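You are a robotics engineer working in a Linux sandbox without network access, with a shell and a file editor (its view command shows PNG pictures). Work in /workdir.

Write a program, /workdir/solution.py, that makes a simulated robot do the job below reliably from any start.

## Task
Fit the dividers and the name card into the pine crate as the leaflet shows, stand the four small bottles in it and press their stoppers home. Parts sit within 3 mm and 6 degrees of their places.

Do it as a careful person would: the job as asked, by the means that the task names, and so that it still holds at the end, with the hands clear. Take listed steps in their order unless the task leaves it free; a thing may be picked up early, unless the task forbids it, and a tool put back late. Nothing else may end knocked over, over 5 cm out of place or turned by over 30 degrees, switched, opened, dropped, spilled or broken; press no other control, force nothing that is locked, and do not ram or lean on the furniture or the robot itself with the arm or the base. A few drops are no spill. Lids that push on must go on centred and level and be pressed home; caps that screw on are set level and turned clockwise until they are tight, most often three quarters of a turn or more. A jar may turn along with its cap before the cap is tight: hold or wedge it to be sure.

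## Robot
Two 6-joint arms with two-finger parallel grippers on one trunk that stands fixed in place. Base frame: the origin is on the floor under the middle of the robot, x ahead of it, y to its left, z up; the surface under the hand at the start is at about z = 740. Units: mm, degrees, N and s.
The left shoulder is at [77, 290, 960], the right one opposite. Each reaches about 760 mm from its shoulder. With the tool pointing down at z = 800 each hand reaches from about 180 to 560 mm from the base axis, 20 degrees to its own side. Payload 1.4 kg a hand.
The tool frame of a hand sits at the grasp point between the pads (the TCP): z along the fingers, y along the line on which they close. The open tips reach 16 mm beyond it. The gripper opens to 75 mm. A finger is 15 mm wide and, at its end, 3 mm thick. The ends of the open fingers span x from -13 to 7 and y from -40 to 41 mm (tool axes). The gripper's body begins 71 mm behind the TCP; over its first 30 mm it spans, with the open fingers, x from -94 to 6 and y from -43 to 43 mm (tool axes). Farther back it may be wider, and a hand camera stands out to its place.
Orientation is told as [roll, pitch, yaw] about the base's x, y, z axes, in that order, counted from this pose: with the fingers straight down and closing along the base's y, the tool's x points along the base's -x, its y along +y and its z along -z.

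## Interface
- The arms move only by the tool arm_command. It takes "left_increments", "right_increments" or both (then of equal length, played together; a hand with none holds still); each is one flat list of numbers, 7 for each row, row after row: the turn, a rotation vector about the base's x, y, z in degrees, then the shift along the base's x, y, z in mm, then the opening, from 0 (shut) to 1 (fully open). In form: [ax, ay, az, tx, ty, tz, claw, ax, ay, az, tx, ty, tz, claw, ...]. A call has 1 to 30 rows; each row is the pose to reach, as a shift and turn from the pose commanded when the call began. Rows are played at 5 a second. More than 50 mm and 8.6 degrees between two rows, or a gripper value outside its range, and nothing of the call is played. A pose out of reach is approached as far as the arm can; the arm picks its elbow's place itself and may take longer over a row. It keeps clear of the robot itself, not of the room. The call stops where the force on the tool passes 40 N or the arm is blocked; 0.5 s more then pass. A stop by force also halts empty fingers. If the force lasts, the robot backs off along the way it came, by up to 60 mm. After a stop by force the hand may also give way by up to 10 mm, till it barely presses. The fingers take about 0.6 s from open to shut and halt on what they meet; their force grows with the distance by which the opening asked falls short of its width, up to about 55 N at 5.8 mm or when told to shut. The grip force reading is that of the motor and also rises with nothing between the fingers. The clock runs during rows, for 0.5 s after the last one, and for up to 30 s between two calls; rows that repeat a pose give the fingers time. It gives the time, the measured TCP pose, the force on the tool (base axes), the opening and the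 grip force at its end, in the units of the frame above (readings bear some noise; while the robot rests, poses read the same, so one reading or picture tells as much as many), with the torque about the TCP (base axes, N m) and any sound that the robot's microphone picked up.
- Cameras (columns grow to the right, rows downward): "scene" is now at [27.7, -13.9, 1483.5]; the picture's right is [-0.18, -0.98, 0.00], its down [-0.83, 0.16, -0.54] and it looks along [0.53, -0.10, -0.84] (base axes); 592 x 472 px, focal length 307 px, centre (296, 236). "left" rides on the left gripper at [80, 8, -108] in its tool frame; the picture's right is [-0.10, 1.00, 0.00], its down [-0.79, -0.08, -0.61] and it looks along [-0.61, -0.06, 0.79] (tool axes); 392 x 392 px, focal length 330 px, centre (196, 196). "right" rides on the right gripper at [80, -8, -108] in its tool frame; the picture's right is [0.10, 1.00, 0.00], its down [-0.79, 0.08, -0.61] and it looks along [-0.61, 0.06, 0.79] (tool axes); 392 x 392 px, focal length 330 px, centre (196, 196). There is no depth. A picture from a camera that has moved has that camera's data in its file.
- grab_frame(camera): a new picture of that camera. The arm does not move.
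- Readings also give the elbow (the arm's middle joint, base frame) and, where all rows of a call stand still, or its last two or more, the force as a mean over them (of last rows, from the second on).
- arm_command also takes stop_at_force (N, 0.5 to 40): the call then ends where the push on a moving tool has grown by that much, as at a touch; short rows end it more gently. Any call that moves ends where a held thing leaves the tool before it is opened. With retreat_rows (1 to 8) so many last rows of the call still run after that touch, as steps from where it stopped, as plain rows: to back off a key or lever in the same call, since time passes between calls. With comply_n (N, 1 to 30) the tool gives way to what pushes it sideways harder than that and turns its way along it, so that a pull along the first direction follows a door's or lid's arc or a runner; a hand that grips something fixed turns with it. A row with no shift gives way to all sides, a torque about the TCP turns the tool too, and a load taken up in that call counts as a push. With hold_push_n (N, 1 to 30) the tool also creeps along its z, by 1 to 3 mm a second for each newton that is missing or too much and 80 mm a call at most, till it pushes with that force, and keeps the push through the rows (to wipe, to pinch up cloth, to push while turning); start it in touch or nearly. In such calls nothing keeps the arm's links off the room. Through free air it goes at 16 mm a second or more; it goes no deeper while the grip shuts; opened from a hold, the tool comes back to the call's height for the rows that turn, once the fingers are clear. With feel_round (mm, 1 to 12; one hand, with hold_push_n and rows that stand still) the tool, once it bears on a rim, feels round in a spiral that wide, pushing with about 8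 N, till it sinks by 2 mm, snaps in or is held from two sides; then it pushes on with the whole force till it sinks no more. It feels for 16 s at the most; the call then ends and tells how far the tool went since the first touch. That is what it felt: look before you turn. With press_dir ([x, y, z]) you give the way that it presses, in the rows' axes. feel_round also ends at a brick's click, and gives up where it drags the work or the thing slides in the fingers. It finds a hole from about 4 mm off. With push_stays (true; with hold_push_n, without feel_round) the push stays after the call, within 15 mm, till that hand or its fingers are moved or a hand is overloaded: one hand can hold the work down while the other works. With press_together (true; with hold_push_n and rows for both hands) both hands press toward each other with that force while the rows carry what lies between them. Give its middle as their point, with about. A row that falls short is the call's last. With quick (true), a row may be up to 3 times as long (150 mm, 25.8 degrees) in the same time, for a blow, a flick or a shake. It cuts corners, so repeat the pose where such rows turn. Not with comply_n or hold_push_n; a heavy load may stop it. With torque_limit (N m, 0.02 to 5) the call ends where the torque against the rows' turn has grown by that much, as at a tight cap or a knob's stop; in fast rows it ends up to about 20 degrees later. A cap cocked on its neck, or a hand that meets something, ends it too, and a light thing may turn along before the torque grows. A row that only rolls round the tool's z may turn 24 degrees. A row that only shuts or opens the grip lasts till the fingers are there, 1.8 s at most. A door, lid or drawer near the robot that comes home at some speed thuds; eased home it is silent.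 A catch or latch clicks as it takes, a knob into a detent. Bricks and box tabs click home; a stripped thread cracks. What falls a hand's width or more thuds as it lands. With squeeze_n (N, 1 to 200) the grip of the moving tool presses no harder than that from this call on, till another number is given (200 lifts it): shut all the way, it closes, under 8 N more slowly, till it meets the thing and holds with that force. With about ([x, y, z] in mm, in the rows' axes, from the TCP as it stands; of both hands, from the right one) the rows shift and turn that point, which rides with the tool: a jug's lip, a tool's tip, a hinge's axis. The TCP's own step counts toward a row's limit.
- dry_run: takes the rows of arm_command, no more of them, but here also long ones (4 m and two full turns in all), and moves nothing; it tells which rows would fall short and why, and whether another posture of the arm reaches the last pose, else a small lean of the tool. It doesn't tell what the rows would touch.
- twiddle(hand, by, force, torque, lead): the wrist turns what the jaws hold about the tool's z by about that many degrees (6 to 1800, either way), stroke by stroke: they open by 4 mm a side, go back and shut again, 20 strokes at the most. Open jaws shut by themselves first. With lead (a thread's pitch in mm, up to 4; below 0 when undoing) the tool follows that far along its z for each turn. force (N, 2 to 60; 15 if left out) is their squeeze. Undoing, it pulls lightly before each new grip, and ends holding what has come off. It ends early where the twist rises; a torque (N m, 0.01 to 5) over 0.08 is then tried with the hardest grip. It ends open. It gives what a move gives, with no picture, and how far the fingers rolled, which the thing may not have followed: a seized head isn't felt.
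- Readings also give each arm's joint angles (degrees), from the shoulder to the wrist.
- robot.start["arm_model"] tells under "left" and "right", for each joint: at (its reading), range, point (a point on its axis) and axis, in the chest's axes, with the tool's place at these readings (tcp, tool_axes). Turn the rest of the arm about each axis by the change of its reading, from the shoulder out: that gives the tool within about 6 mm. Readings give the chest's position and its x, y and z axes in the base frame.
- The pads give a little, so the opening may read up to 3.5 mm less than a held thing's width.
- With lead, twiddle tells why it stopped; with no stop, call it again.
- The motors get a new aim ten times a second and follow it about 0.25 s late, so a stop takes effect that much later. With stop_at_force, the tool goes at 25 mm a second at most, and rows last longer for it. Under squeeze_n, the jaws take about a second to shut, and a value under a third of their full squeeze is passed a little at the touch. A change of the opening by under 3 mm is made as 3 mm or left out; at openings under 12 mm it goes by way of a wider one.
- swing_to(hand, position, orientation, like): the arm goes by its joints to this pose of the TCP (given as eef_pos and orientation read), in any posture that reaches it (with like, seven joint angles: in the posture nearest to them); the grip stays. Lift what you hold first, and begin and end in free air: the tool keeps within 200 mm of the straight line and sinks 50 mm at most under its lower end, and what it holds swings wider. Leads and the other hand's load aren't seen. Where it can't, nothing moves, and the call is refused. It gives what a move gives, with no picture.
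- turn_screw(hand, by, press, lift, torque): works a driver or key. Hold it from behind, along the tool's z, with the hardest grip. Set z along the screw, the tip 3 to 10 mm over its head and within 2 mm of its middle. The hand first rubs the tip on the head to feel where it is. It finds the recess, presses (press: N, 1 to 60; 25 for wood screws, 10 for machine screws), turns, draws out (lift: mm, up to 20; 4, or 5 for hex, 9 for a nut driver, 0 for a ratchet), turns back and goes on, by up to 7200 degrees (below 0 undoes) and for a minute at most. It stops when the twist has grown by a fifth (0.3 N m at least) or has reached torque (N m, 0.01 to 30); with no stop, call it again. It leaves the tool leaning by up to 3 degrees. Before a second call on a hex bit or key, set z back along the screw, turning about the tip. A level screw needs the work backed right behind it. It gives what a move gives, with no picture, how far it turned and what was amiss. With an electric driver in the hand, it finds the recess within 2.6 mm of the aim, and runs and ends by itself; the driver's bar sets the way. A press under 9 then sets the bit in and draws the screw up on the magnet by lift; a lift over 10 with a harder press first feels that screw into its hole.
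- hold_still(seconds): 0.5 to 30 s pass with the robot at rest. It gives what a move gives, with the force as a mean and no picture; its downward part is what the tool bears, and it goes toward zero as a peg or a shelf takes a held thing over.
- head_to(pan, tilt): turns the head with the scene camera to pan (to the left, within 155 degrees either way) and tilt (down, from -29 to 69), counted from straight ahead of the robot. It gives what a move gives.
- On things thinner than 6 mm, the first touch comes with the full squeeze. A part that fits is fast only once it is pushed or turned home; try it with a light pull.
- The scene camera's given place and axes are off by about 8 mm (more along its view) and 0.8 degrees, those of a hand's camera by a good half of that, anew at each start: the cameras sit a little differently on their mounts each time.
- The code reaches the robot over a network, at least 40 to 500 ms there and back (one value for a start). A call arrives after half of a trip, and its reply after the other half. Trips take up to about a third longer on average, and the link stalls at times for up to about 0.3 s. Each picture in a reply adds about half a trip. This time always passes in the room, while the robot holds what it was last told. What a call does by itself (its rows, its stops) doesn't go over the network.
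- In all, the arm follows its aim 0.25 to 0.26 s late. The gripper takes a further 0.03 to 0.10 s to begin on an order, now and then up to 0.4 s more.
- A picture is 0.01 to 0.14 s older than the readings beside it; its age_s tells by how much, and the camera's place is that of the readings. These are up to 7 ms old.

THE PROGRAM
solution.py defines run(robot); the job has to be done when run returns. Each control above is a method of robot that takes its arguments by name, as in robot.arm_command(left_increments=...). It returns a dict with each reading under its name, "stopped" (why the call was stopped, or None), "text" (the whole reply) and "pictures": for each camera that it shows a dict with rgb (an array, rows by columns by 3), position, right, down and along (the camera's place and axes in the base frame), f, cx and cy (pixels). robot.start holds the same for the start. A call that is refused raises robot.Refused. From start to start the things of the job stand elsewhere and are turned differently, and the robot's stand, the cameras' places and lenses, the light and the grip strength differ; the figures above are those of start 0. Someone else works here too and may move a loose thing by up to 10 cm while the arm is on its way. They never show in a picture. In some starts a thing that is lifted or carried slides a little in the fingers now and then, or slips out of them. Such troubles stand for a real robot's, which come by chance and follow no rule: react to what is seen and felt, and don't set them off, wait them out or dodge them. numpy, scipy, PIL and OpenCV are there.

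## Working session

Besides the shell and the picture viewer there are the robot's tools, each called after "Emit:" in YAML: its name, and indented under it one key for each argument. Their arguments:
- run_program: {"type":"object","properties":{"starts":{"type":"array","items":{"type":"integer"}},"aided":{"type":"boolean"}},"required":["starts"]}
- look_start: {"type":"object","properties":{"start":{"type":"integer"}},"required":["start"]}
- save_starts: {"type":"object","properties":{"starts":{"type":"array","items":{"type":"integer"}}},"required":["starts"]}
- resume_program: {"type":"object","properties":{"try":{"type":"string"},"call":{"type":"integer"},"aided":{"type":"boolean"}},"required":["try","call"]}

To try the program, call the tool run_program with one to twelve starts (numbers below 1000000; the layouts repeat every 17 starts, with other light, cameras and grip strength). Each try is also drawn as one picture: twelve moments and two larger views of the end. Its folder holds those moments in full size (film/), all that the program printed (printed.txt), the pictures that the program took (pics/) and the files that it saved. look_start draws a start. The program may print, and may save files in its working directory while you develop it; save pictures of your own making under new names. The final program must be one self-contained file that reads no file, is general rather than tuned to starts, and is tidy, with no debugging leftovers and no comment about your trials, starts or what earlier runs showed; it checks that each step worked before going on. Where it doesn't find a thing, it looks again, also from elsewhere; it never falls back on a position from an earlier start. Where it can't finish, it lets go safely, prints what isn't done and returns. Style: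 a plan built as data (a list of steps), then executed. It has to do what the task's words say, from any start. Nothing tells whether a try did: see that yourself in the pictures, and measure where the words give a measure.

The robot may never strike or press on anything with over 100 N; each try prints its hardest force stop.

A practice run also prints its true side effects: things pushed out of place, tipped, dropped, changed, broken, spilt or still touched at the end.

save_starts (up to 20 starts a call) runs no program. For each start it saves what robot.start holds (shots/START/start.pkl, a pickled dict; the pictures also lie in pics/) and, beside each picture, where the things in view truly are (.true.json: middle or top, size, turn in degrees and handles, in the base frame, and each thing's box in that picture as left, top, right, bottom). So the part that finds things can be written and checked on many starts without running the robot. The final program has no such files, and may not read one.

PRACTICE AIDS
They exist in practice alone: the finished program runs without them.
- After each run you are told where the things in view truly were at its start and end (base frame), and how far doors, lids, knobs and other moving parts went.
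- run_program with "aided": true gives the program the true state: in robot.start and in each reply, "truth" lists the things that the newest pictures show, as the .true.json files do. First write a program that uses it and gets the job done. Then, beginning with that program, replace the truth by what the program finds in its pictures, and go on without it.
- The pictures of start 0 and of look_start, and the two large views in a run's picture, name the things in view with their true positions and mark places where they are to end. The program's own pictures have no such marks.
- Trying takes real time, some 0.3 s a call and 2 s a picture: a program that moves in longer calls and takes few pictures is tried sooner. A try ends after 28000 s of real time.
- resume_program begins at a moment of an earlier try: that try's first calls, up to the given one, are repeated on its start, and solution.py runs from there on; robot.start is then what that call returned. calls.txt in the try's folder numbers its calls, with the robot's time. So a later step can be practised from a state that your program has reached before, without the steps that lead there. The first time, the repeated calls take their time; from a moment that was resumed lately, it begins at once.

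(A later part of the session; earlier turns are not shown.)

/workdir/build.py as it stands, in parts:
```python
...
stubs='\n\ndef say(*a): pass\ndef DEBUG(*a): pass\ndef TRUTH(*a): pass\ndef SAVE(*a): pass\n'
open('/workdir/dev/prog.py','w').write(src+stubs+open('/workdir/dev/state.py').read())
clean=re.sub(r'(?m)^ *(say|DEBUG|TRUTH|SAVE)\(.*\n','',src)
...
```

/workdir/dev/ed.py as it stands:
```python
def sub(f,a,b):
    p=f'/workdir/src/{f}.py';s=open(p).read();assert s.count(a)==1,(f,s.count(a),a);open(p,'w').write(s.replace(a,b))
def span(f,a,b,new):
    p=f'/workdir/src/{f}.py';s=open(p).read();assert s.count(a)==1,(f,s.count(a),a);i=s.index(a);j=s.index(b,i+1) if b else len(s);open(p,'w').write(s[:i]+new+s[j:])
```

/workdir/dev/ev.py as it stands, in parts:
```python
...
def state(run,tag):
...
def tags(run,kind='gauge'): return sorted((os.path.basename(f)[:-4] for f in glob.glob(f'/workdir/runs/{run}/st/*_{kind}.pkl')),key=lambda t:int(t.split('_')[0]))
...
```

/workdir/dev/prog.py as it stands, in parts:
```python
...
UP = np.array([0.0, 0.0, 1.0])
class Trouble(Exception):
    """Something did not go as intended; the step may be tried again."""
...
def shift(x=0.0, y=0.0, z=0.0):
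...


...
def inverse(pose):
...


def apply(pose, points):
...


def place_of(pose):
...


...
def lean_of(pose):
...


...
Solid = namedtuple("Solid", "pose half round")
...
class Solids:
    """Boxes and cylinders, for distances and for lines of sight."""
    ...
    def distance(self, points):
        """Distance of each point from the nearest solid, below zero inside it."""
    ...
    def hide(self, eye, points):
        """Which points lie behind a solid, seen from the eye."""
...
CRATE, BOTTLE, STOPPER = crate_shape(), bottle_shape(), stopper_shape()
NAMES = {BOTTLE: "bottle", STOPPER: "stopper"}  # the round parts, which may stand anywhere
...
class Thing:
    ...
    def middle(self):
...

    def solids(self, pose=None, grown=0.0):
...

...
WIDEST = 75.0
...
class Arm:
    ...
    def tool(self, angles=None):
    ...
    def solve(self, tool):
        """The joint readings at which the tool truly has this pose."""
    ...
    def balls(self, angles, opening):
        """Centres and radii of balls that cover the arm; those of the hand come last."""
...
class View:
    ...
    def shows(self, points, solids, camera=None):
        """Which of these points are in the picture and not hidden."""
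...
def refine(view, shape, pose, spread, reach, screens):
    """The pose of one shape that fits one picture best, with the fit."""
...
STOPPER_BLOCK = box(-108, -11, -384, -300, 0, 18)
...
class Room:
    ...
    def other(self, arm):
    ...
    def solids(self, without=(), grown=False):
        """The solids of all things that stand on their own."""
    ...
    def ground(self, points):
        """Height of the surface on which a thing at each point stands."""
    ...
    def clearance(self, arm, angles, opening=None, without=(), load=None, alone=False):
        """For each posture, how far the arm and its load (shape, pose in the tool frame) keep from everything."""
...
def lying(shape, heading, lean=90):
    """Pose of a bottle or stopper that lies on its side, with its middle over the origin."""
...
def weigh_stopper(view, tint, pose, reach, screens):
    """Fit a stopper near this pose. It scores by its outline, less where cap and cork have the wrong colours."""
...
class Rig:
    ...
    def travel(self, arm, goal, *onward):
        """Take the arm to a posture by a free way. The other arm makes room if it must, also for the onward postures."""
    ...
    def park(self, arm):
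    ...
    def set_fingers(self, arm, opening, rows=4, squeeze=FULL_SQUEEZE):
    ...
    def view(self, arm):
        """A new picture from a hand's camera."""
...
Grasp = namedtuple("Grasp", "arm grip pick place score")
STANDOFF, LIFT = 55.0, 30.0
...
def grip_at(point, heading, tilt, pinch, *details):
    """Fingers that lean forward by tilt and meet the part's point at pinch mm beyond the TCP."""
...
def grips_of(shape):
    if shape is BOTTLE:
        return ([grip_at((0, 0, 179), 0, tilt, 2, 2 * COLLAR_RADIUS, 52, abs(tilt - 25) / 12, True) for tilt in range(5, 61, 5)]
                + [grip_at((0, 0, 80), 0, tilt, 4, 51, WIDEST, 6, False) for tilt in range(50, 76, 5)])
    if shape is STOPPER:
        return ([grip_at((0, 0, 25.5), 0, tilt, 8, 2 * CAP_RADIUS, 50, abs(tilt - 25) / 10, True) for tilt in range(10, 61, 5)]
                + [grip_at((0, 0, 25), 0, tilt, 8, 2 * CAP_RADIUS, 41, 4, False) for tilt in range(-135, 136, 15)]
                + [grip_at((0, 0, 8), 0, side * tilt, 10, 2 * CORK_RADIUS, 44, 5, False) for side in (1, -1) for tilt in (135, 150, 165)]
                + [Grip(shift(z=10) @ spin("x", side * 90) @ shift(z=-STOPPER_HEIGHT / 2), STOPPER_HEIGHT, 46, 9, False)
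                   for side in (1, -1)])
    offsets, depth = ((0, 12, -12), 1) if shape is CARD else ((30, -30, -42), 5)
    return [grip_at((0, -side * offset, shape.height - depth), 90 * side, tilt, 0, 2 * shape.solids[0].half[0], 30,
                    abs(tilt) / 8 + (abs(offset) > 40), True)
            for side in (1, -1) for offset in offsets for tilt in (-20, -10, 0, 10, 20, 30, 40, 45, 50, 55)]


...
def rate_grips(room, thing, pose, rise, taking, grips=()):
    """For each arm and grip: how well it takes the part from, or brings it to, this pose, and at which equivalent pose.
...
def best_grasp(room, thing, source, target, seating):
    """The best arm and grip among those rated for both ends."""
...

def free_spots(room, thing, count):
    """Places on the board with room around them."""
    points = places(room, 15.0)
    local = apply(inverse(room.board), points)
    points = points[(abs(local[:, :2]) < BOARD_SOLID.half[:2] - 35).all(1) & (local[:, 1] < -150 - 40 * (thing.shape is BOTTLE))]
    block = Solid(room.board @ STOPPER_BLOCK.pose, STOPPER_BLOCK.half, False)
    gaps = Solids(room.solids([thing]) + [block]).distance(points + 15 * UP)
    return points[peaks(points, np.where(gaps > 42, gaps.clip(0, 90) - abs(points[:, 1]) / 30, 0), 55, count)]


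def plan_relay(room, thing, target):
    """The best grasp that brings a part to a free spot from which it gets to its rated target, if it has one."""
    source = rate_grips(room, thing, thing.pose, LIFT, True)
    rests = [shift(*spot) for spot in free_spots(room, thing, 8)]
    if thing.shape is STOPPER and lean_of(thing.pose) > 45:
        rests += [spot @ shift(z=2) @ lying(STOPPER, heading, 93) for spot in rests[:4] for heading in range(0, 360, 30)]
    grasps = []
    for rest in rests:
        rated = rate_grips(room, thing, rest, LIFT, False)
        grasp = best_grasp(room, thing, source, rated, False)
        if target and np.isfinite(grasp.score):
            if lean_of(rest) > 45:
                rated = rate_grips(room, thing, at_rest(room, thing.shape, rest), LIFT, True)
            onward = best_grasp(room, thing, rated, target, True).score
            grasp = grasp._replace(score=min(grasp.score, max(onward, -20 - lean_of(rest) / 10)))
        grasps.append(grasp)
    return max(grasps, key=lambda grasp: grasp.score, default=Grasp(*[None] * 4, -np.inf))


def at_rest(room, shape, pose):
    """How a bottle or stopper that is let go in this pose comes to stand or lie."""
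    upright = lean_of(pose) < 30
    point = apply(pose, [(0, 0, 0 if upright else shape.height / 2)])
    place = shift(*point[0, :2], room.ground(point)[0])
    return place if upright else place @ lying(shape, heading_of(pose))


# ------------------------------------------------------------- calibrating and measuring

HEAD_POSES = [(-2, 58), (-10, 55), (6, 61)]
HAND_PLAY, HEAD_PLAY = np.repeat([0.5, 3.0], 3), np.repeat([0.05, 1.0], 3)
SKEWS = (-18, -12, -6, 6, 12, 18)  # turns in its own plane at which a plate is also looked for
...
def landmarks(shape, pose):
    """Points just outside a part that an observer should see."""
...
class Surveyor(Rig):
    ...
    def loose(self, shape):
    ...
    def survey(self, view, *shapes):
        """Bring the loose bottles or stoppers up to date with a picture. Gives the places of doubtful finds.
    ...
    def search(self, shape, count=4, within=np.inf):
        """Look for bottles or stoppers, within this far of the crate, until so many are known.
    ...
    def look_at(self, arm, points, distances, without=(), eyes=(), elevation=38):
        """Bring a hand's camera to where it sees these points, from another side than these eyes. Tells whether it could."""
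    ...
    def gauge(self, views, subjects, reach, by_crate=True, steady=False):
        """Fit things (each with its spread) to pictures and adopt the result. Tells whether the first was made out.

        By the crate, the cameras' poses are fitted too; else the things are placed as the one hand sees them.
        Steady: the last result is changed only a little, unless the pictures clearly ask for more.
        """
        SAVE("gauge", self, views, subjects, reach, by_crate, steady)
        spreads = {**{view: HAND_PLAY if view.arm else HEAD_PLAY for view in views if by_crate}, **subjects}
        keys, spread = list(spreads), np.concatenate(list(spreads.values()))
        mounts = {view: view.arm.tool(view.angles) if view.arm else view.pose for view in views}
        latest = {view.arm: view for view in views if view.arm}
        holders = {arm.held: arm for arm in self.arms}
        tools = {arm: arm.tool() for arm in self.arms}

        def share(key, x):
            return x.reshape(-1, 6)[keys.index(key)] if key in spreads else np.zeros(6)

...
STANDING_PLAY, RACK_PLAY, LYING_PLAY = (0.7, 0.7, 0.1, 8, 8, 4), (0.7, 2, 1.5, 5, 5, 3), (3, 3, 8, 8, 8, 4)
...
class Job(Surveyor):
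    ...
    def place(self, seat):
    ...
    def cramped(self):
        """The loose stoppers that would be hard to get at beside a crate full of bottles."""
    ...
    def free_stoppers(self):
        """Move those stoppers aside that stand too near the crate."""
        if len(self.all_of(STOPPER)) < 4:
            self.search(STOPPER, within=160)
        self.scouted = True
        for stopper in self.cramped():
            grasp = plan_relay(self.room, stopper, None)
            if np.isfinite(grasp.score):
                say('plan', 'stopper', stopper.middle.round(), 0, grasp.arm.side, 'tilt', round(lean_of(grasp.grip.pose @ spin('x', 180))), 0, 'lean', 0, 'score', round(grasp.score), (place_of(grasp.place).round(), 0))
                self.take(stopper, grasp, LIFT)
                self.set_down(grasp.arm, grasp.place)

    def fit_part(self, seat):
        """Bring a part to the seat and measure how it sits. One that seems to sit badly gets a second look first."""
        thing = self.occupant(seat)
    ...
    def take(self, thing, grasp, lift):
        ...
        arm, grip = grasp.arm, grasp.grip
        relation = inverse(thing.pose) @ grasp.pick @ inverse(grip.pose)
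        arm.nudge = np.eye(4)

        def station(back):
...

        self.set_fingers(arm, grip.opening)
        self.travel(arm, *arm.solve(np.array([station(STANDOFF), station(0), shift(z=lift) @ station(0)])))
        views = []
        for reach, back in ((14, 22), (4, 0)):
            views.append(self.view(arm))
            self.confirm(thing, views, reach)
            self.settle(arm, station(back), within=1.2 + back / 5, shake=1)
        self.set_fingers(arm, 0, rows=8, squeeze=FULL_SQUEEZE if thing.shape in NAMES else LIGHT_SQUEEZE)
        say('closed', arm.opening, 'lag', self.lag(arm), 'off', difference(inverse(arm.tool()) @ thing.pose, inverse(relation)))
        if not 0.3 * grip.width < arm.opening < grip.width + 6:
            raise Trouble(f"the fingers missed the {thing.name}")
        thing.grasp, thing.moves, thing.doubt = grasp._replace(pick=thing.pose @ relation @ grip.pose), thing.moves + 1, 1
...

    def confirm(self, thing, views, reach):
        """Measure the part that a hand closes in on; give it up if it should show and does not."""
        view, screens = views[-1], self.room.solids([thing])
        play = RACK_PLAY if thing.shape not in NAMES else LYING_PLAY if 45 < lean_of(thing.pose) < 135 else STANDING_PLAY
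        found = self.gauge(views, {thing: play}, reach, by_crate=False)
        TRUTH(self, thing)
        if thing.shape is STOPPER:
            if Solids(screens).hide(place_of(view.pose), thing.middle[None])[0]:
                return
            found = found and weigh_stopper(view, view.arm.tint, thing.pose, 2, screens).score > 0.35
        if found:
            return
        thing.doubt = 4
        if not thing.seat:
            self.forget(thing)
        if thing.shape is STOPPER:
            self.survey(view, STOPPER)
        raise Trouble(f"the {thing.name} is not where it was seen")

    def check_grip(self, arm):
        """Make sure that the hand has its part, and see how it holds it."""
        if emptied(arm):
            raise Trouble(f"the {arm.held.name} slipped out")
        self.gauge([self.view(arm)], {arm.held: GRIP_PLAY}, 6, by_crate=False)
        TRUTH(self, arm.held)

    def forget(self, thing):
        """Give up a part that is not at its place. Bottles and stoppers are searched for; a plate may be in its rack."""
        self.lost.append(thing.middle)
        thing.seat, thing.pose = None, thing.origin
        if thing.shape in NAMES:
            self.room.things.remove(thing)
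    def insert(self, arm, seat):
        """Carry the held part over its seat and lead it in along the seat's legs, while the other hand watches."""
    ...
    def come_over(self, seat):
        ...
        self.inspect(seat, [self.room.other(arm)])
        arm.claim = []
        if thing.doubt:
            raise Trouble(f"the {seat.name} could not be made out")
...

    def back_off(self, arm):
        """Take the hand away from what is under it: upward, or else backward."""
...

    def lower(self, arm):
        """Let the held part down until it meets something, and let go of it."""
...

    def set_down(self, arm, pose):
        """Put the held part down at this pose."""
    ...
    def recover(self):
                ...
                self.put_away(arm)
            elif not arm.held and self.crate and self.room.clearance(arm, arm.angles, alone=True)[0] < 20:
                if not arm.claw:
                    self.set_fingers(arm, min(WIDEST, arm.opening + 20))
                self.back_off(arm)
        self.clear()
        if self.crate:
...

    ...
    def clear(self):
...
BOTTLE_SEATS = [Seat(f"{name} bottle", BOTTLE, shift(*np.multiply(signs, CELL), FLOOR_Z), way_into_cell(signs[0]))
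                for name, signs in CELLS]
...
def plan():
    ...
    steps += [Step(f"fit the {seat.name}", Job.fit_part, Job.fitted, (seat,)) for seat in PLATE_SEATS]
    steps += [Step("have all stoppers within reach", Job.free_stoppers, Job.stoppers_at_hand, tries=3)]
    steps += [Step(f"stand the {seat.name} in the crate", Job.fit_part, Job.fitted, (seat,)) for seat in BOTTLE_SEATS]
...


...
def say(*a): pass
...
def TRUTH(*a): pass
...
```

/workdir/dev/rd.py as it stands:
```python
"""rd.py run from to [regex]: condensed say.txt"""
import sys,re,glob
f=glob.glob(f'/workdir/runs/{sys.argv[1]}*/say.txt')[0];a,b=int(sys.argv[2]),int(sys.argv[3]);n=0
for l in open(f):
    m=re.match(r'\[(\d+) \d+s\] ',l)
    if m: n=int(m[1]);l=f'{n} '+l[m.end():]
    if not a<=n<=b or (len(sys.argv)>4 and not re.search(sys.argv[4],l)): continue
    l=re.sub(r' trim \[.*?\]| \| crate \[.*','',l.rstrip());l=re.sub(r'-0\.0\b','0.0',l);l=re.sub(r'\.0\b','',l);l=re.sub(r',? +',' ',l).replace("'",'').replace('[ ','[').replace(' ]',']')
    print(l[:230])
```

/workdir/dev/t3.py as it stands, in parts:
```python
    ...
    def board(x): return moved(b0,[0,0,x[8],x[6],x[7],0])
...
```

View /workdir/v/s.png

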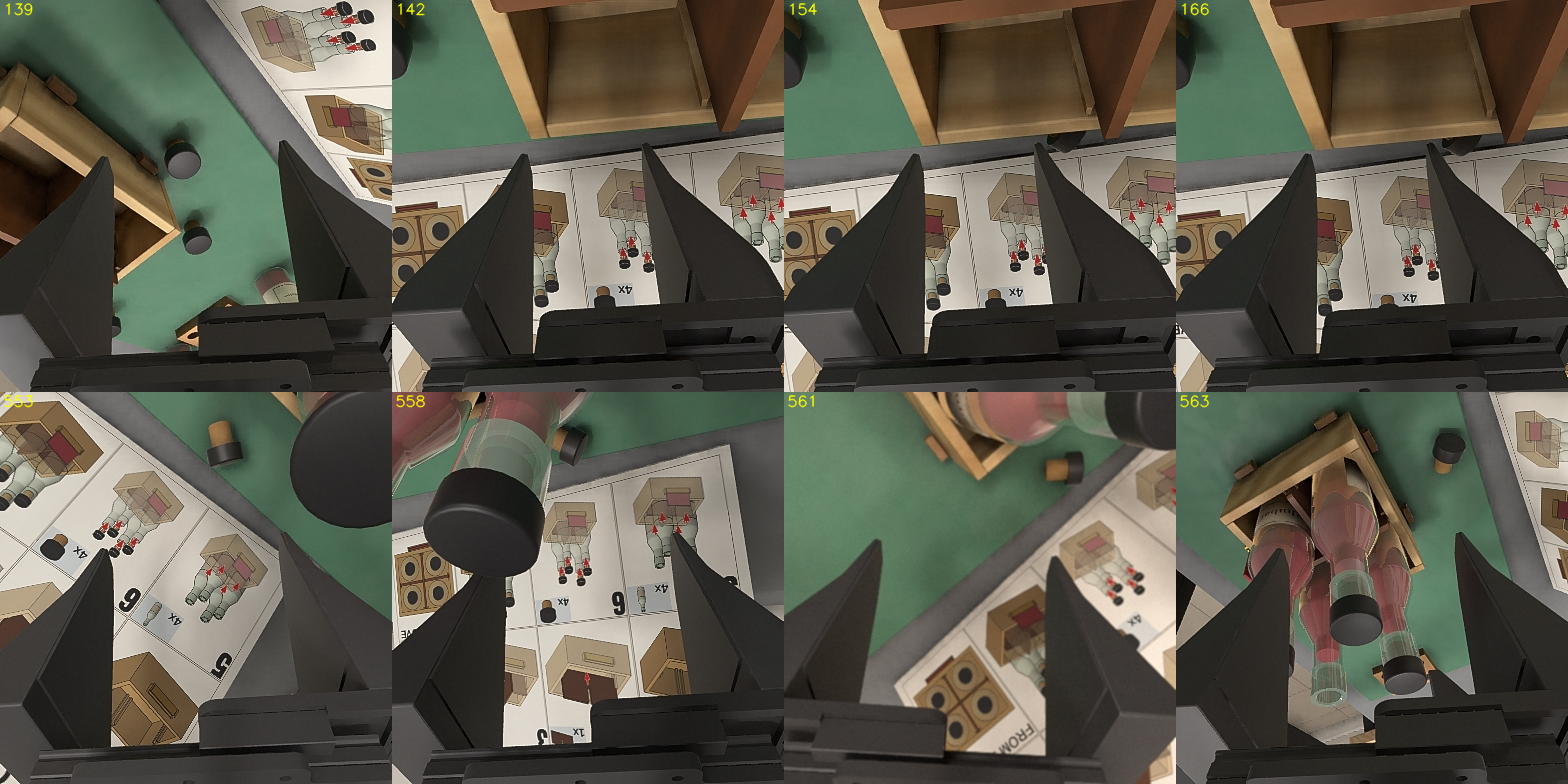

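```bash
cd /workdir && python3 - <<'EOF'
import glob,re
for f in sorted(glob.glob('runs/01[1-3]_*/say.txt')+glob.glob('runs/02[02]_*/say.txt')):
    L=[l.rstrip() for l in open(f)]
    for i,l in enumerate(L):
        if re.search(r"gauge \['(stopper|bottle)'\] n \[\[\d \d\]\]",l):
            nxt=next((x for x in L[i+1:] if 'closed' in x or 'TROUBLE' in x),'')
            pl=next((x for x in L[:i][::-1] if '] plan' in x),'')
            print('BLIND',f[5:17],pl[:70],'|',nxt[:60])
        if 'not where it was seen' in l and 'TROUBLE' in l:
            g=next(x for x in L[:i][::-1] if 'gauge' in x)
            print('REJECT',f[5:17],g[:120])
EOF
```

```text
REJECT 011_start68/ [530 1134s] gauge ['stopper']  n [[4]] sup [0.06] x [[-0.0, -0.0, 0.0, -4.1, 1.3, -1.8]]
REJECT 011_start69/ [522 1118s] gauge ['stopper']  n [[25]] sup [0.31] x [[0.1, -1.5, -6.6, 1.4, -3.8, 1.9]]
REJECT 011_start72/ [396 844s] gauge ['stopper']  n [[33]] sup [0.49] x [[0.0, 0.1, -0.0, 3.5, 9.7, -5.3]]
REJECT 011_start74/ [531 1148s] gauge ['stopper']  n [[0]] sup [0.] x [[0.0, 0.0, 0.0, 0.0, 0.0, 0.0]]
REJECT 011_start77/ [254 646s] gauge ['bottle']  n [[41]] sup [0.43] x [[-0.3, 0.1, -0.6, 6.2, -4.2, 0.3]]
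REJECT 011_start77/ [281 726s] gauge ['bottle']  n [[50]] sup [0.36] x [[-0.1, 0.1, -0.0, -3.0, 13.7, 2.2]]
REJECT 012_start90/ [329 804s] gauge ['bottle']  n [[0]] sup [0.] x [[0.0, 0.0, 0.0, 0.0, 0.0, 0.0]]
REJECT 012_start90/ [334 810s] gauge ['bottle']  n [[0]] sup [0.] x [[0.0, 0.0, 0.0, 0.0, 0.0, 0.0]]
REJECT 012_start90/ [339 816s] gauge ['bottle']  n [[0]] sup [0.] x [[0.0, 0.0, 0.0, 0.0, 0.0, 0.0]]
REJECT 012_start90/ [344 822s] gauge ['bottle']  n [[0]] sup [0.] x [[0.0, 0.0, 0.0, 0.0, 0.0, 0.0]]
REJECT 012_start90/ [349 828s] gauge ['bottle']  n [[0]] sup [0.] x [[0.0, 0.0, 0.0, 0.0, 0.0, 0.0]]
REJECT 012_start90/ [354 834s] gauge ['bottle']  n [[0]] sup [0.] x [[0.0, 0.0, 0.0, 0.0, 0.0, 0.0]]
REJECT 012_start90/ [359 840s] gauge ['bottle']  n [[0]] sup [0.] x [[0.0, 0.0, 0.0, 0.0, 0.0, 0.0]]
REJECT 012_start92/ [505 1186s] gauge ['stopper']  n [[17]] sup [0.21] x [[0.1, 0.1, -0.0, 8.8, 3.6, 8.0]]
REJECT 012_start94/ [532 1226s] gauge ['stopper']  n [[8]] sup [0.12] x [[-0.1, -0.0, -0.0, 0.6, -0.4, -0.2]]
REJECT 012_start96/ [342 800s] gauge ['stopper']  n [[0]] sup [0.] x [[0.0, 0.0, 0.0, 0.0, 0.0, 0.0]]
REJECT 012_start96/ [348 814s] gauge ['stopper']  n [[0]] sup [0.] x [[0.0, 0.0, 0.0, 0.0, 0.0, 0.0]]
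REJECT 012_start96/ [355 823s] gauge ['stopper']  n [[0]] sup [0.] x [[0.0, 0.0, 0.0, 0.0, 0.0, 0.0]]
REJECT 012_start96/ [383 888s] gauge ['stopper']  n [[0]] sup [0.] x [[0.0, 0.0, 0.0, 0.0, 0.0, 0.0]]
REJECT 012_start96/ [394 908s] gauge ['stopper']  n [[0]] sup [0.] x [[0.0, 0.0, 0.0, 0.0, 0.0, 0.0]]
REJECT 012_start96/ [402 928s] gauge ['stopper']  n [[0]] sup [0.] x [[0.0, 0.0, 0.0, 0.0, 0.0, 0.0]]
REJECT 012_start98/ [368 895s] gauge ['stopper']  n [[6]] sup [0.08] x [[-0.0, -0.0, -0.0, 3.1, -1.2, 1.4]]
REJECT 012_start98/ [389 944s] gauge ['stopper']  n [[0]] sup [0.] x [[0.0, 0.0, 0.0, 0.0, 0.0, 0.0]]
REJECT 012_start98/ [394 951s] gauge ['stopper']  n [[0]] sup [0.] x [[0.0, 0.0, 0.0, 0.0, 0.0, 0.0]]
REJECT 012_start98/ [420 986s] gauge ['stopper']  n [[0]] sup [0.] x [[0.0, 0.0, 0.0, 0.0, 0.0, 0.0]]
REJECT 012_start98/ [430 1007s] gauge ['stopper']  n [[67, 27]] sup [0.68] x [[0.0, 0.0, -0.0, 0.1, -0.1, -0.1]]
REJECT 013_start103 [480 1053s] gauge ['stopper']  n [[21]] sup [0.27] x [[0.1, 0.0, -0.0, 7.3, -6.3, 8.2]]
REJECT 013_start106 [653 1400s] gauge ['stopper']  n [[0]] sup [0.] x [[0.0, 0.0, 0.0, 0.0, 0.0, 0.0]]
REJECT 013_start106 [660 1432s] gauge ['stopper']  n [[38]] sup [0.58] x [[0.0, 0.0, 0.0, 9.1, 8.2, -5.3]]
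REJECT 013_start106 [696 1552s] gauge ['stopper']  n [[29]] sup [0.37] x [[-0.3, 0.5, 0.1, 1.1, -0.1, -0.9]]
REJECT 013_start108 [592 1383s] gauge ['stopper']  n [[33]] sup [0.41] x [[-0.5, 0.8, -1.6, 8.1, 13.1, -1.0]]
REJECT 020_start116 [463 1094s] gauge ['stopper']  n [[4]] sup [0.06] x [[-0.0, -0.1, 0.0, -12.1, 1.6, -4.8]]
REJECT 020_start119 [431 942s] gauge ['stopper']  n [[68, 18]] sup [0.6] x [[-0.1, -0.3, 0.0, 0.1, -0.1, 0.1]]
REJECT 022_start127 [531 1245s] gauge ['stopper']  n [[6]] sup [0.08] x [[0.0, -0.0, -0.0, -4.2, -5.5, -2.9]]
REJECT 022_start130 [120 280s] gauge ['stopper']  n [[52, 19]] sup [0.51] x [[0.1, 0.1, 0.0, 0.2, 0.3, -0.2]]
REJECT 022_start130 [294 647s] gauge ['bottle']  n [[82, 18]] sup [0.45] x [[0.1, 0.0, 0.0, -0.1, 0.2, 0.0]]
```

```bash
cd /workdir && grep -h -E "gauge \['(stopper|bottle)'\] +n \[\[[0-9], [0-9]\]\]" runs/01[1-3]_*/say.txt runs/02[02]_*/say.txt | wc -l; grep -l -E "gauge \['(stopper|bottle)'\] +n \[\[[0-9], [0-9]\]\]" runs/01[1-3]_*/say.txt runs/02[02]_*/say.txt; for r in 011_start77 012_start94 013_start111; do python3 dev/rd.py $r 100 260 'stoppers|plan stopper|gauge .stopper|closed|TROUBLE' | grep -A5 'within reach' | cut -c1-120; done
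python3 - <<'EOF'
import glob,re,numpy as np
S={'bottle':[],'stopper':[],'plate':[]}
for f in sorted(glob.glob('/workdir/runs/013_*/say.txt')+glob.glob('/workdir/runs/02[02]_*/say.txt')):
    for l in open(f):
        m=re.search(r"gauge \['([\w ]+)'\] +n \[\[(\d+), (\d+)\]\] sup \[(.*?)\]",l)
        if m: S.get(m[1],S['plate']).append((int(m[2]),int(m[3]),float(m[4])))
for k,v in S.items():
    v=np.array(v);print(k,len(v),'support pct',np.percentile(v[:,2],[1,5,10,25,50]),'second count',np.percentile(v[:,1],[1,5,10,25,50]),'first',np.percentile(v[:,0],[1,5,10,25,50]))
EOF
```

```text
6
runs/011_start77/say.txt
runs/012_start94/say.txt
runs/013_start111/say.txt
runs/022_start128/say.txt
111 ===== have all stoppers within reach
121 plan stopper [537. -12. 764.] 0 left tilt 25 0 lean 0 score 14 (array([356. -198. 749.]) 0)
129 closed 27.7 lag [0.72 -0.3 0.69] off [-0.12 0.2 0.22 1.06 0.4 0.28]
148 closed 26.5 lag [-0.57 -0.1 -0.68] off [0.07 -0.29 0.2 -1.07 0.75 -0.09]
186 closed 26.5 lag [0.09 -0.6 -0.61] off [-0.02 -0.16 0.01 -0.7 0.66 -0.26]
236 closed 26.5 lag [-0.56 -0.23 0.15] off [0.01 -0.15 0.13 -0.45 0.74 0.36]
118 ===== have all stoppers within reach
130 plan stopper [543. -1. 763.] 0 left tilt 25 0 lean 0 score 14 (array([397. -102. 749.]) 0)
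137 closed 27.7 lag [0.83 -1.24 0.78] off [-0.22 0.3 -0.03 1.24 1.35 0.29]
157 closed 26.6 lag [0.31 -0.2 0.01] off [-0.02 -0.06 -0.08 0.05 -0.34 -0.04]
199 closed 26.6 lag [0.51 -0.48 0.23] off [0.03 -0.04 -0.07 0.6 -0.02 -0.02]
221 closed 26.6 lag [-0.7 -0.16 -0.03] off [0.12 -0.06 0.05 -0.66 0.21 0.27]
116 ===== have all stoppers within reach
122 plan stopper [543. -11. 765.] 0 left tilt 25 0 lean 0 score 14 (array([365. -197. 749.]) 0)
129 closed 27.7 lag [0.57 -0.25 0.77] off [0.03 0.07 -0.06 0.88 0.22 0.44]
147 closed 26.4 lag [0.08 0.5 0.49] off [0.02 -0.17 0.07 -0.73 0.13 0.88]
186 closed 26.4 lag [0.04 -0.21 0.49] off [0.08 0.04 -0.1 0.44 -0.18 0.33]
209 closed 26.4 lag [-0.08 0.48 -0.77] off [0.03 -0.11 -0.05 -0.94 -0.54 -0.42]
bottle 355 support pct [0.55  0.577 0.6   0.64  0.7  ] second count [31.54 42.7  52.   71.5  94.  ] first [ 50.54  58.    66.4   86.   103.  ]
stopper 154 support pct [0.   0.51 0.55 0.6  0.65] second count [ 0.   16.65 19.   24.25 35.  ] first [ 0.  31.3 43.3 54.  60. ]
plate 117 support pct [0.53 0.62 0.68 0.77 0.86] second count [ 7.16 27.8  34.6  48.   59.  ] first [33.16 38.6  43.   50.   60.  ]
```

```bash
cd /workdir && python3 - <<'EOF'
import sys; sys.path.insert(0,'/workdir/dev')
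from ed import *
sub('h_survey','''HAND_PLAY, HEAD_PLAY = np.repeat([0.5, 3.0], 3), np.repeat([0.05, 1.0], 3)''','''HAND_PLAY, HEAD_PLAY, DRIFT_PLAY = np.repeat([0.5, 3.0], 3), np.repeat([0.05, 1.0], 3), np.repeat([0.15, 0.8], 3)''')
sub('h_survey','''        spreads = {**{view: HAND_PLAY if view.arm else HEAD_PLAY for view in views if by_crate}, **subjects}
''','''        spreads = {view: HAND_PLAY if view.arm else HEAD_PLAY for view in views} if by_crate else dict.fromkeys(views[:-1], DRIFT_PLAY)
        spreads.update(subjects)
''')
sub('h_survey','''else the things are placed as the one hand sees them.''','''else the things are placed as the one hand saw them last.''')
EOF
python3 build.py; cat > dev/t57.py <<'EOF'
from ev import *
import prog
out=[]
prog.say=lambda *a:out.append(a)
prog.SAVE=prog.DEBUG=prog.TRUTH=lambda *a:None
for run in sys.argv[1:]:
    for tag in tags(run):
        n=int(tag.split('_')[0])
        job,views,subjects,reach,by_crate,steady=state(run,tag);th=list(subjects)[0]
        if by_crate or len(views)!=2: continue
        p0=th.pose.copy();res=[]
        for drift in (1e-3,1):
            prog.DRIFT_PLAY=np.repeat([0.15,0.8],3)*drift;th.pose=p0.copy();out.clear()
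            ok=job.gauge(views,subjects,reach,by_crate,steady);g=out[-1]
            w=0,0
            if th.shape is STOPPER:
                v=views[-1];sc=job.room.solids([th]);w0=weigh_stopper(v,v.arm.tint,th.pose,2,sc).score
                pose,r=refine(v,STOPPER,th.pose,[.3,.3,.3,6,6,2.5],2,sc);w=w0,r.support[0]
            res.append((ok,g[4][0],g[6][0],inverse(views[-1].arm.tool())@shift(*th.middle),w))
        a,b=res
        print(run,n,th.name.replace(' ','_'),*a[1],round(a[2],2),*b[1],round(b[2],2),*(place_of(b[3])-place_of(a[3])).round(1),*np.round(a[4],2),*np.round(b[4],2),flush=True)
EOF
cd dev; ls -d ../runs/022_* | xargs -n1 basename > /tmp/r1; ls -d ../runs/020_* | xargs -n1 basename > /tmp/r2; (OMP_NUM_THREADS=1 xargs python3 t57.py < /tmp/r1 > /tmp/b1.txt 2>&1 & OMP_NUM_THREADS=1 xargs python3 t57.py < /tmp/r2 > /tmp/b2.txt 2>&1; wait); cat /tmp/b1.txt /tmp/b2.txt > /tmp/b.txt; grep -v '^0' /tmp/b.txt | head; python3 - <<'EOF'
import numpy as np
np.set_printoptions(precision=2,suppress=True,linewidth=200)
R=[l.split() for l in open('/tmp/b.txt') if l[0]=='0']
for k in ('bottle','stopper','name_card','long_divider','short_divider'):
    v=np.array([r[3:] for r in R if r[2]==k],float);v=v[v[:,0]>0]
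    P=[0,5,25,50]
    print(k,len(v),'n2 old',np.percentile(v[:,1],P),'new',np.percentile(v[:,4],P),'sup old',np.percentile(v[:,2],P),'new',np.percentile(v[:,5],P),'shift sd',v[:,6:9].std(0),abs(v[:,6:9]).max(0))
    if k=='stopper': print('  weigh old',np.percentile(v[:,9],P),'new',np.percentile(v[:,11],P),'support',np.percentile(v[:,12],P))
for r in R:
    if (r[0],r[1]) in (('022_start130','120'),('022_start130','294'),('020_start119','431')) or r[2]=='stopper' and 0<float(r[14])<0.42: print(*r)
EOF
```

```text
2131 lines
bottle 218 n2 old [18.   42.85 68.25 93.5 ] new [ 39.    74.85 101.   115.5 ] sup old [0.45 0.57 0.63 0.7 ] new [0.66 0.72 0.79 0.83] shift sd [0.71 0.73 0.88] [2.1 2.4 2.6]
stopper 97 n2 old [ 8. 17. 24. 34.] new [43.  48.8 54.  59. ] sup old [0.48 0.52 0.59 0.65] new [0.69 0.72 0.8  0.86] shift sd [0.84 0.82 1.2 ] [3.1 2.5 5. ]
  weigh old [0.17 0.53 0.69 0.76] new [0.48 0.56 0.7  0.79] support [0.6  0.66 0.76 0.84]
name_card 30 n2 old [27.   31.45 40.75 48.5 ] new [30.   36.7  46.25 55.  ] sup old [0.61 0.65 0.73 0.82] new [0.68 0.7  0.8  0.86] shift sd [0.44 0.49 0.71] [1.4 2.2 2.1]
long_divider 24 n2 old [55.   61.45 78.75 94.  ] new [55.   61.65 90.   96.  ] sup old [0.67 0.73 0.84 0.88] new [0.78 0.83 0.88 0.9 ] shift sd [0.64 0.22 0.88] [1.5 0.6 2.5]
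short_divider 25 n2 old [ 5.  12.6 50.  59. ] new [40.  44.8 58.  62. ] sup old [0.49 0.58 0.83 0.89] new [0.82 0.83 0.9  0.93] shift sd [1.24 0.77 2.07] [3.1 2.7 5.7]
022_start130 120 stopper 52 19 0.51 53 49 0.72 -0.6 -2.0 -0.2 0.17 0.38 0.48 0.64
022_start130 294 bottle 82 18 0.45 76 71 0.66 0.3 1.8 -2.6 0 0 0 0
020_start119 431 stopper 68 18 0.6 69 67 0.95 -0.2 2.4 0.1 0.27 0.36 0.9 0.92
```

```bash
cd /workdir/dev && cat > t58.py <<'EOF'
from ev import *
import prog
prog.say=prog.SAVE=prog.DEBUG=prog.TRUTH=lambda *a:None
D=[(1e-3,1e-3),(0.15,0.8),(0.1,0.4),(0.3,0.3),(0.2,0.5)]
for run in sys.argv[1:]:
    cur=None
    def flush():
        if cur and 'G' in cur: print(run,cur['n'],cur['name'],*np.concatenate([(cur['pred']-cur['G']+s)[[0,2]] for s in cur['shifts']]).round(2),*cur['cnt'],flush=True)
    for tag in tags(run):
        n=int(tag.split('_')[0])
        job,views,subjects,reach,by_crate,steady=state(run,tag);th=list(subjects)[0]
        holder=next((a for a in job.arms if a.held is th),None)
        if not by_crate and len(views)==2:
            flush();p0=th.pose.copy();P=[];C=[]
            pt=(0,0,179) if th.shape is BOTTLE else (0,0,25) if th.shape is STOPPER else (0,0,th.shape.height-5)
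            for d in D:
                prog.DRIFT_PLAY=np.repeat(d,3);th.pose=p0.copy();o=[];prog.say=lambda *a:o.append(a)
                job.gauge(views,subjects,reach,by_crate,steady);P.append(apply(inverse(views[-1].arm.tool())@th.pose,[pt])[0]);C.append(o[-1][4][0][1])
            cur=dict(n=n,name=th.name.replace(' ','_'),pt=pt,shifts=[p-P[0] for p in P],cnt=C)
        elif holder and cur and not by_crate and 'pred' not in cur: cur['pred']=apply(holder.grip,[cur['pt']])[0]
        elif holder and cur and steady and 'pred' in cur and 'G' not in cur: cur['G']=apply(holder.grip,[cur['pt']])[0]
    flush()
EOF
(OMP_NUM_THREADS=1 xargs python3 t58.py < /tmp/r1 > /tmp/b1.txt 2>&1 & OMP_NUM_THREADS=1 xargs python3 t58.py < /tmp/r2 > /tmp/b2.txt 2>&1; wait); cat /tmp/b1.txt /tmp/b2.txt > /tmp/b.txt; grep -v '^0' /tmp/b.txt | head; python3 - <<'EOF'
import numpy as np
np.set_printoptions(precision=2,suppress=True,linewidth=200)
R=[l.split() for l in open('/tmp/b.txt') if l[0]=='0']
for k in ('bottle','stopper','name_card','long_divider','short_divider'):
    v=np.array([r[3:] for r in R if r[2]==k],float)
    print(k,len(v),'\n mean',v[:,:10].mean(0),'\n sd  ',v[:,:10].std(0),'\n 95% ',np.percentile(abs(v[:,:10]),95,axis=0),'cnt5%',np.percentile(v[:,10:],5,axis=0))
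EOF
```

```text
bottle 95 
 mean [-0.11 -0.19 -0.08 -0.19 -0.06 -0.23 -0.06 -0.22 -0.06 -0.23] 
 sd   [1.03 1.51 0.8  1.27 0.78 1.22 0.82 1.25 0.8  1.24] 
 95%  [1.9  2.99 1.5  2.44 1.48 2.15 1.6  2.17 1.46 2.35] cnt5% [47.7 79.7 69.8 72.8 77.4]
stopper 91 
 mean [-0.44  0.86 -0.73  1.54 -0.53  1.15 -0.62  1.3  -0.64  1.36] 
 sd   [1.   1.39 0.55 0.8  0.76 1.12 0.69 0.99 0.65 0.97] 
 95%  [2.11 3.17 1.58 2.99 1.62 2.85 1.62 2.84 1.5  2.95] cnt5% [17.  49.  21.5 25.5 45. ]
name_card 30 
 mean [0.71 0.26 0.57 0.26 0.71 0.19 0.7  0.23 0.59 0.33] 
 sd   [1.16 1.13 1.29 1.33 1.16 1.16 1.19 1.18 1.31 1.38] 
 95%  [2.73 2.31 2.95 2.45 2.85 2.06 2.82 2.06 3.1  2.51] cnt5% [31.45 36.7  35.8  35.35 36.7 ]
long_divider 24 
 mean [ 0.66 -0.01  0.63 -0.35  0.76 -0.39  0.72 -0.39  0.71 -0.38] 
 sd   [1.27 1.34 1.26 1.81 1.22 1.76 1.24 1.72 1.23 1.8 ] 
 95%  [2.63 2.63 2.8  4.01 2.82 3.86 2.75 3.85 2.8  3.88] cnt5% [61.6  61.65 62.65 62.65 62.8 ]
short_divider 25 
 mean [ 1.32 -2.7   1.19 -2.18  1.23 -2.39  1.23 -2.44  1.28 -2.27] 
 sd   [1.68 2.12 1.67 2.06 1.62 2.04 1.62 2.09 1.61 2.15] 
 95%  [3.89 6.07 4.27 5.45 4.29 5.51 4.31 5.55 4.43 5.6 ] cnt5% [12.6 44.8 13.6 13.6 40.8]
```

```bash
cd /workdir && python3 - <<'EOF'
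import sys; sys.path.insert(0,'/workdir/dev')
from ed import *
sub('i_job','''        self.travel(arm, *arm.solve(np.array([station(STANDOFF), station(0), shift(z=lift) @ station(0)])))
        views = []
''','''        postures, views = arm.solve(np.array([station(STANDOFF), station(0), shift(z=lift) @ station(0)])), []
        self.travel(arm, *postures)
        arm.claim = list(postures)
''')
sub('i_job','''        self.set_fingers(arm, 0, rows=8, squeeze''','''        arm.claim = []
        self.set_fingers(arm, 0, rows=8, squeeze''')
sub('i_job','''            raise Trouble(f"the fingers missed the {thing.name}")''','''            self.abandon(arm, thing)
            raise Trouble(f"the fingers missed the {thing.name}")''')
span('i_job','''    def confirm(self, thing, views, reach):''','''    def check_grip''','''    def confirm(self, thing, views, reach):
        """Measure the part that a hand closes in on; give it up if it should show and does not.

        Where a stopper is hidden from that hand's camera, the other hand looks at it.
        """
        arm, screens = views[-1].arm, self.room.solids([thing])
        play = RACK_PLAY if thing.shape not in NAMES else LYING_PLAY if 45 < lean_of(thing.pose) < 135 else STANDING_PLAY
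        hidden = thing.shape is STOPPER and bool(Solids(screens).hide(place_of(views[-1].pose), thing.middle[None])[0])
        if hidden:
            self.look_at(self.room.other(arm), landmarks(STOPPER, thing.pose), (200, 330), [thing], elevation=50)
            views = [views[-1], self.view(self.room.other(arm))]
            if not views[-1].shows(thing.middle[None], Solids(screens))[0]:
                return
        view, found = views[-1], self.gauge(views, {thing: play}, reach, by_crate=hidden)
        TRUTH(self, thing)
        if found and (thing.shape is not STOPPER or weigh_stopper(view, view.arm.tint, thing.pose, 2, screens).score > 0.35):
            return
        self.abandon(arm, thing)
        if thing.shape is STOPPER:
            self.survey(view, STOPPER)
        raise Trouble(f"the {thing.name} is not where it was seen")

    def abandon(self, arm, thing):
        """Take the hand well away from a part that it could not get; only then is the part's place forgotten."""
        thing.doubt, arm.claim = 4, []
        self.withdraw(arm)
        self.park(arm)
        if not thing.seat:
            self.forget(thing)

''')
sub('i_job','''            elif not arm.held and self.crate and self.room.clearance(arm, arm.angles, alone=True)[0] < 20:
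                if not arm.claw:
                    self.set_fingers(arm, min(WIDEST, arm.opening + 20))
                self.back_off(arm)
''','''            elif not arm.held and self.crate:
                self.withdraw(arm)
''')
sub('i_job','''    def lower(self, arm):''','''    def withdraw(self, arm):
        """Get an empty hand clear of what is near it."""
        if self.room.clearance(arm, arm.angles, alone=True)[0] < 20:
            if not arm.claw:
                self.set_fingers(arm, min(WIDEST, arm.opening + 20))
            self.back_off(arm)

    def lower(self, arm):''')
sub('i_job','''        self.scouted = True
        for stopper in self.cramped():''','''        self.scouted = False
        for stopper in self.cramped():''')
sub('i_job','''                self.set_down(grasp.arm, grasp.place)

    def fit_part''','''                self.set_down(grasp.arm, grasp.place)
        self.scouted = True

    def fit_part''')
sub('j_plan','Job.stoppers_at_hand, tries=3','Job.stoppers_at_hand, tries=5')
EOF
python3 build.py; cat > dev/t59.py <<'EOF'
"""coverage of lying bottles"""
from ev import *
import prog
prog.say=prog.SAVE=prog.DEBUG=prog.TRUTH=lambda *a:None
job=state('022_start130','287_step')[0];room=job.room
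b=job.loose(BOTTLE)[0];seat=BOTTLE_SEATS[3]
rng=np.random.default_rng(int(sys.argv[1]));res=[]
def hop(pose,depth=0):
    b.pose=pose;target=rate_grips(room,b,job.place(seat),89,False)
    g=plan_relay(room,b,target)
    if not np.isfinite(g.score): return 'X'
    s=f'{g.arm.side[0]}{round(g.score)}'
    if lean_of(g.place)<30: return s
    return s+'>'+(hop(at_rest(room,BOTTLE,g.place),depth+1) if depth<2 else 'X')
cases=[(576,-37,72)]*(sys.argv[1]=='0')
while len(cases)<int(sys.argv[2]):
    c=(rng.uniform(290,600),rng.uniform(-330,80),rng.uniform(0,360))
    pose=shift(c[0],c[1],room.ground(np.array([[c[0],c[1],0.]]))[0])@lying(BOTTLE,c[2])
    blk=Solid(room.board@STOPPER_BLOCK.pose,STOPPER_BLOCK.half,False)
    if (Solids(room.solids([b])+[blk]).distance(apply(pose,BOTTLE.balls[:,:3]))-BOTTLE.balls[:,3]).min()>3: cases.append(c)
for c in cases:
    t=time.time();pose=shift(c[0],c[1],room.ground(np.array([[c[0],c[1],0.]]))[0])@lying(BOTTLE,c[2])
    r=hop(pose);res.append(not r.endswith('X'));print(np.round(c).astype(int).tolist(),r,round(time.time()-t),end=' | ',flush=True)
print('\ncovered',np.mean(res))
EOF
cd dev; OMP_NUM_THREADS=1 python3 t59.py 0 30
```

```text
2151 lines
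[576, -37, 72] X 4 | [295, 3, 329] l15 4 | [478, -31, 196] l7 4 | [580, 4, 1] X 4 | [556, -316, 263] r24 4 | [344, 24, 195] l19 3 | [594, -49, 234] X 4 | [514, -115, 112] r25 4 | [441, 35, 336] X 3 | [566, -237, 224] X 3 | [316, 11, 283] l13 3 | [364, 29, 21] l26 3 | [394, -268, 162] X 3 | [352, 56, 131] r18 4 | [427, 61, 180] X 4 | [584, -141, 273] r17 4 | [579, -283, 262] r21 4 | [578, 67, 5] X 4 | [558, 72, 345] X 4 | [336, 69, 320] r26 4 | [545, -133, 84] X 4 | [539, 49, 96] X 4 | [310, 15, 24] l26 4 | [565, -237, 45] X 4 | [541, -100, 104] r15 4 | [418, 5, 226] l26 4 | [587, -179, 199] X 4 | [474, 18, 52] l17 4 | [416, 43, 16] l12 4 | [545, -160, 299] r15 4 | 
covered 0.5666666666666667
```

```bash
cd /workdir && python3 - <<'EOF'
import sys; sys.path.insert(0,'/workdir/dev')
from ed import *
span('g_grasps','''def plan_relay(room, thing, target):''','''def at_rest''','''def plan_relay(room, thing, target):
    """The best grasp that brings a part to a free spot from which it gets to its rated target, if it has one.

    A part that lies may also be laid down another way: a stopper to go on to its target, a bottle to be stood up.
    """
    shape, source = thing.shape, rate_grips(room, thing, thing.pose, LIFT, True)
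    spots = [shift(*spot) for spot in free_spots(room, thing, 8)]

    def relay(rest, target, seating):
        rated = rate_grips(room, thing, rest, LIFT, False)
        grasp = best_grasp(room, thing, source, rated, False)
        if not (target and np.isfinite(grasp.score)):
            return grasp
        if lean_of(rest) > 45:
            rated = rate_grips(room, thing, at_rest(room, shape, rest), LIFT, True)
        onward = best_grasp(room, thing, rated, target, seating).score
        return grasp._replace(score=min(grasp.score, max(onward, -20 - lean_of(rest) / 10)))

    grasps = [relay(spot, target, True) for spot in spots]
    if grasps and lean_of(thing.pose) > 45 and (shape is STOPPER or max(grasp.score for grasp in grasps) == -np.inf):
        target = target if shape is STOPPER else rate_grips(room, thing, spots[0], LIFT, False)
        lean, around = 93 if shape is STOPPER else 90, obstacles(room, thing)
        rests = [spot @ shift(z=2) @ lying(shape, heading, lean) for spot in spots[:4] for heading in range(0, 360, 30)]
        grasps += [relay(rest, target, shape is STOPPER) for rest in rests
                   if (around.distance(apply(rest, shape.balls[:, :3])) - shape.balls[:, 3]).min() > 15]
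    return max(grasps, key=lambda grasp: grasp.score, default=Grasp(*[None] * 4, -np.inf))


''')
sub('g_grasps','''def free_spots(room, thing, count):''','''def obstacles(room, thing):
    """What is in the way of a thing that is put down on the board."""
    return Solids(room.solids([thing]) + [Solid(room.board @ STOPPER_BLOCK.pose, STOPPER_BLOCK.half, False)])


def free_spots(room, thing, count):''')
sub('g_grasps','''    block = Solid(room.board @ STOPPER_BLOCK.pose, STOPPER_BLOCK.half, False)
    gaps = Solids(room.solids([thing]) + [block]).distance(points + 15 * UP)
''','''    gaps = obstacles(room, thing).distance(points + 15 * UP)
''')
sub('g_grasps','''for tilt in range(50, 76, 5)])''','''for tilt in (*range(50, 76, 5), 90, 105, 120, 135)])''')
EOF
python3 build.py; cd dev; (OMP_NUM_THREADS=1 python3 t59.py 0 30 > /tmp/c1 & OMP_NUM_THREADS=1 python3 t59.py 1 25 > /tmp/c2; wait); cat /tmp/c1 /tmp/c2
```

```text
2164 lines
[576, -37, 72] r23>r25 14 | [295, 3, 329] l15 4 | [478, -31, 196] l7 4 | [580, 4, 1] l23>r25 14 | [556, -316, 263] r24 4 | [344, 24, 195] l19 4 | [594, -49, 234] X 7 | [514, -115, 112] r25 4 | [441, 35, 336] l25>r25 14 | [566, -237, 224] X 7 | [316, 11, 283] l13 4 | [364, 29, 21] l26 4 | [394, -268, 162] X 7 | [352, 56, 131] r18 4 | [427, 61, 180] X 7 | [584, -141, 273] r17 3 | [579, -283, 262] r21 4 | [578, 67, 5] l25>r25 13 | [558, 72, 345] l25>r25 14 | [336, 69, 320] r26 4 | [545, -133, 84] r24>r25 14 | [539, 49, 96] r20>r23 13 | [310, 15, 24] l26 4 | [565, -237, 45] r24>r25 14 | [541, -100, 104] r15 4 | [418, 5, 226] l26 4 | [587, -179, 199] X 7 | [474, 18, 52] l17 4 | [416, 43, 16] l12 4 | [545, -160, 299] r15 3 | 
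covered 0.8333333333333334
[584, -202, 152] X 8 | [547, -162, 198] X 7 | [299, -21, 194] X 7 | [431, -275, 145] X 8 | [588, -33, 195] X 7 | [376, -264, 349] r22 4 | [531, -79, 330] l25>r25 14 | [534, -251, 289] r17 4 | [349, -297, 308] r27 4 | [557, 29, 170] X 7 | [375, -327, 232] r25 4 | [513, 13, 101] r21>r23 14 | [589, -268, 174] X 7 | [567, -157, 212] X 7 | [546, 33, 238] l11 3 | [548, -304, 297] r3 4 | [292, -222, 152] X 7 | [515, -62, 155] X 7 | [559, -71, 292] r13 4 | [599, -230, 92] r11 3 | [420, -57, 164] X 7 | [472, 14, 262] l21>r25 13 | [591, -12, 285] l19>r25 13 | [525, -85, 330] l25>r25 14 | [447, -8, 106] r15 4 | 
covered 0.56
```

```bash
cd /workdir && python3 - <<'EOF'
import sys; sys.path.insert(0,'/workdir/dev')
from ed import *
sub('g_grasps','''                + [grip_at((0, 0, 80), 0, tilt, 4, 51, WIDEST, 6, False) for tilt in (*range(50, 76, 5), 90, 105, 120, 135)])''',
'''                + [grip_at((0, 0, 80), 0, tilt, 4, 51, WIDEST, 6, False)
                   for tilt in (*range(50, 76, 5), *range(90, 136, 15), *range(-105, -44, 15))])''')
EOF
python3 build.py; cd dev; (OMP_NUM_THREADS=1 python3 t59.py 0 30 > /tmp/c1 & OMP_NUM_THREADS=1 python3 t59.py 1 25 > /tmp/c2; wait); cat /tmp/c1 /tmp/c2 | tr '|' '\n' | grep -E 'X|>|cov' | tr '\n' '|'
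```

```text
2165 lines
[576, -37, 72] r23>r25 16 | [580, 4, 1] l23>r25 16 | [441, 35, 336] l25>r25 17 | [578, 67, 5] l25>r25 16 | [558, 72, 345] l25>r25 16 | [545, -133, 84] r24>r25 18 | [539, 49, 96] r20>r23 18 | [565, -237, 45] r24>r25 17 |covered 1.0| [299, -21, 194] r24>r25 18 | [431, -275, 145] r16>l26 17 | [531, -79, 330] l25>r25 16 | [513, 13, 101] r22>l26 17 | [292, -222, 152] X 9 | [420, -57, 164] r7>r25 16 | [591, -12, 285] l19>r25 16 | [525, -85, 330] l25>r25 17 |covered 0.96|
```

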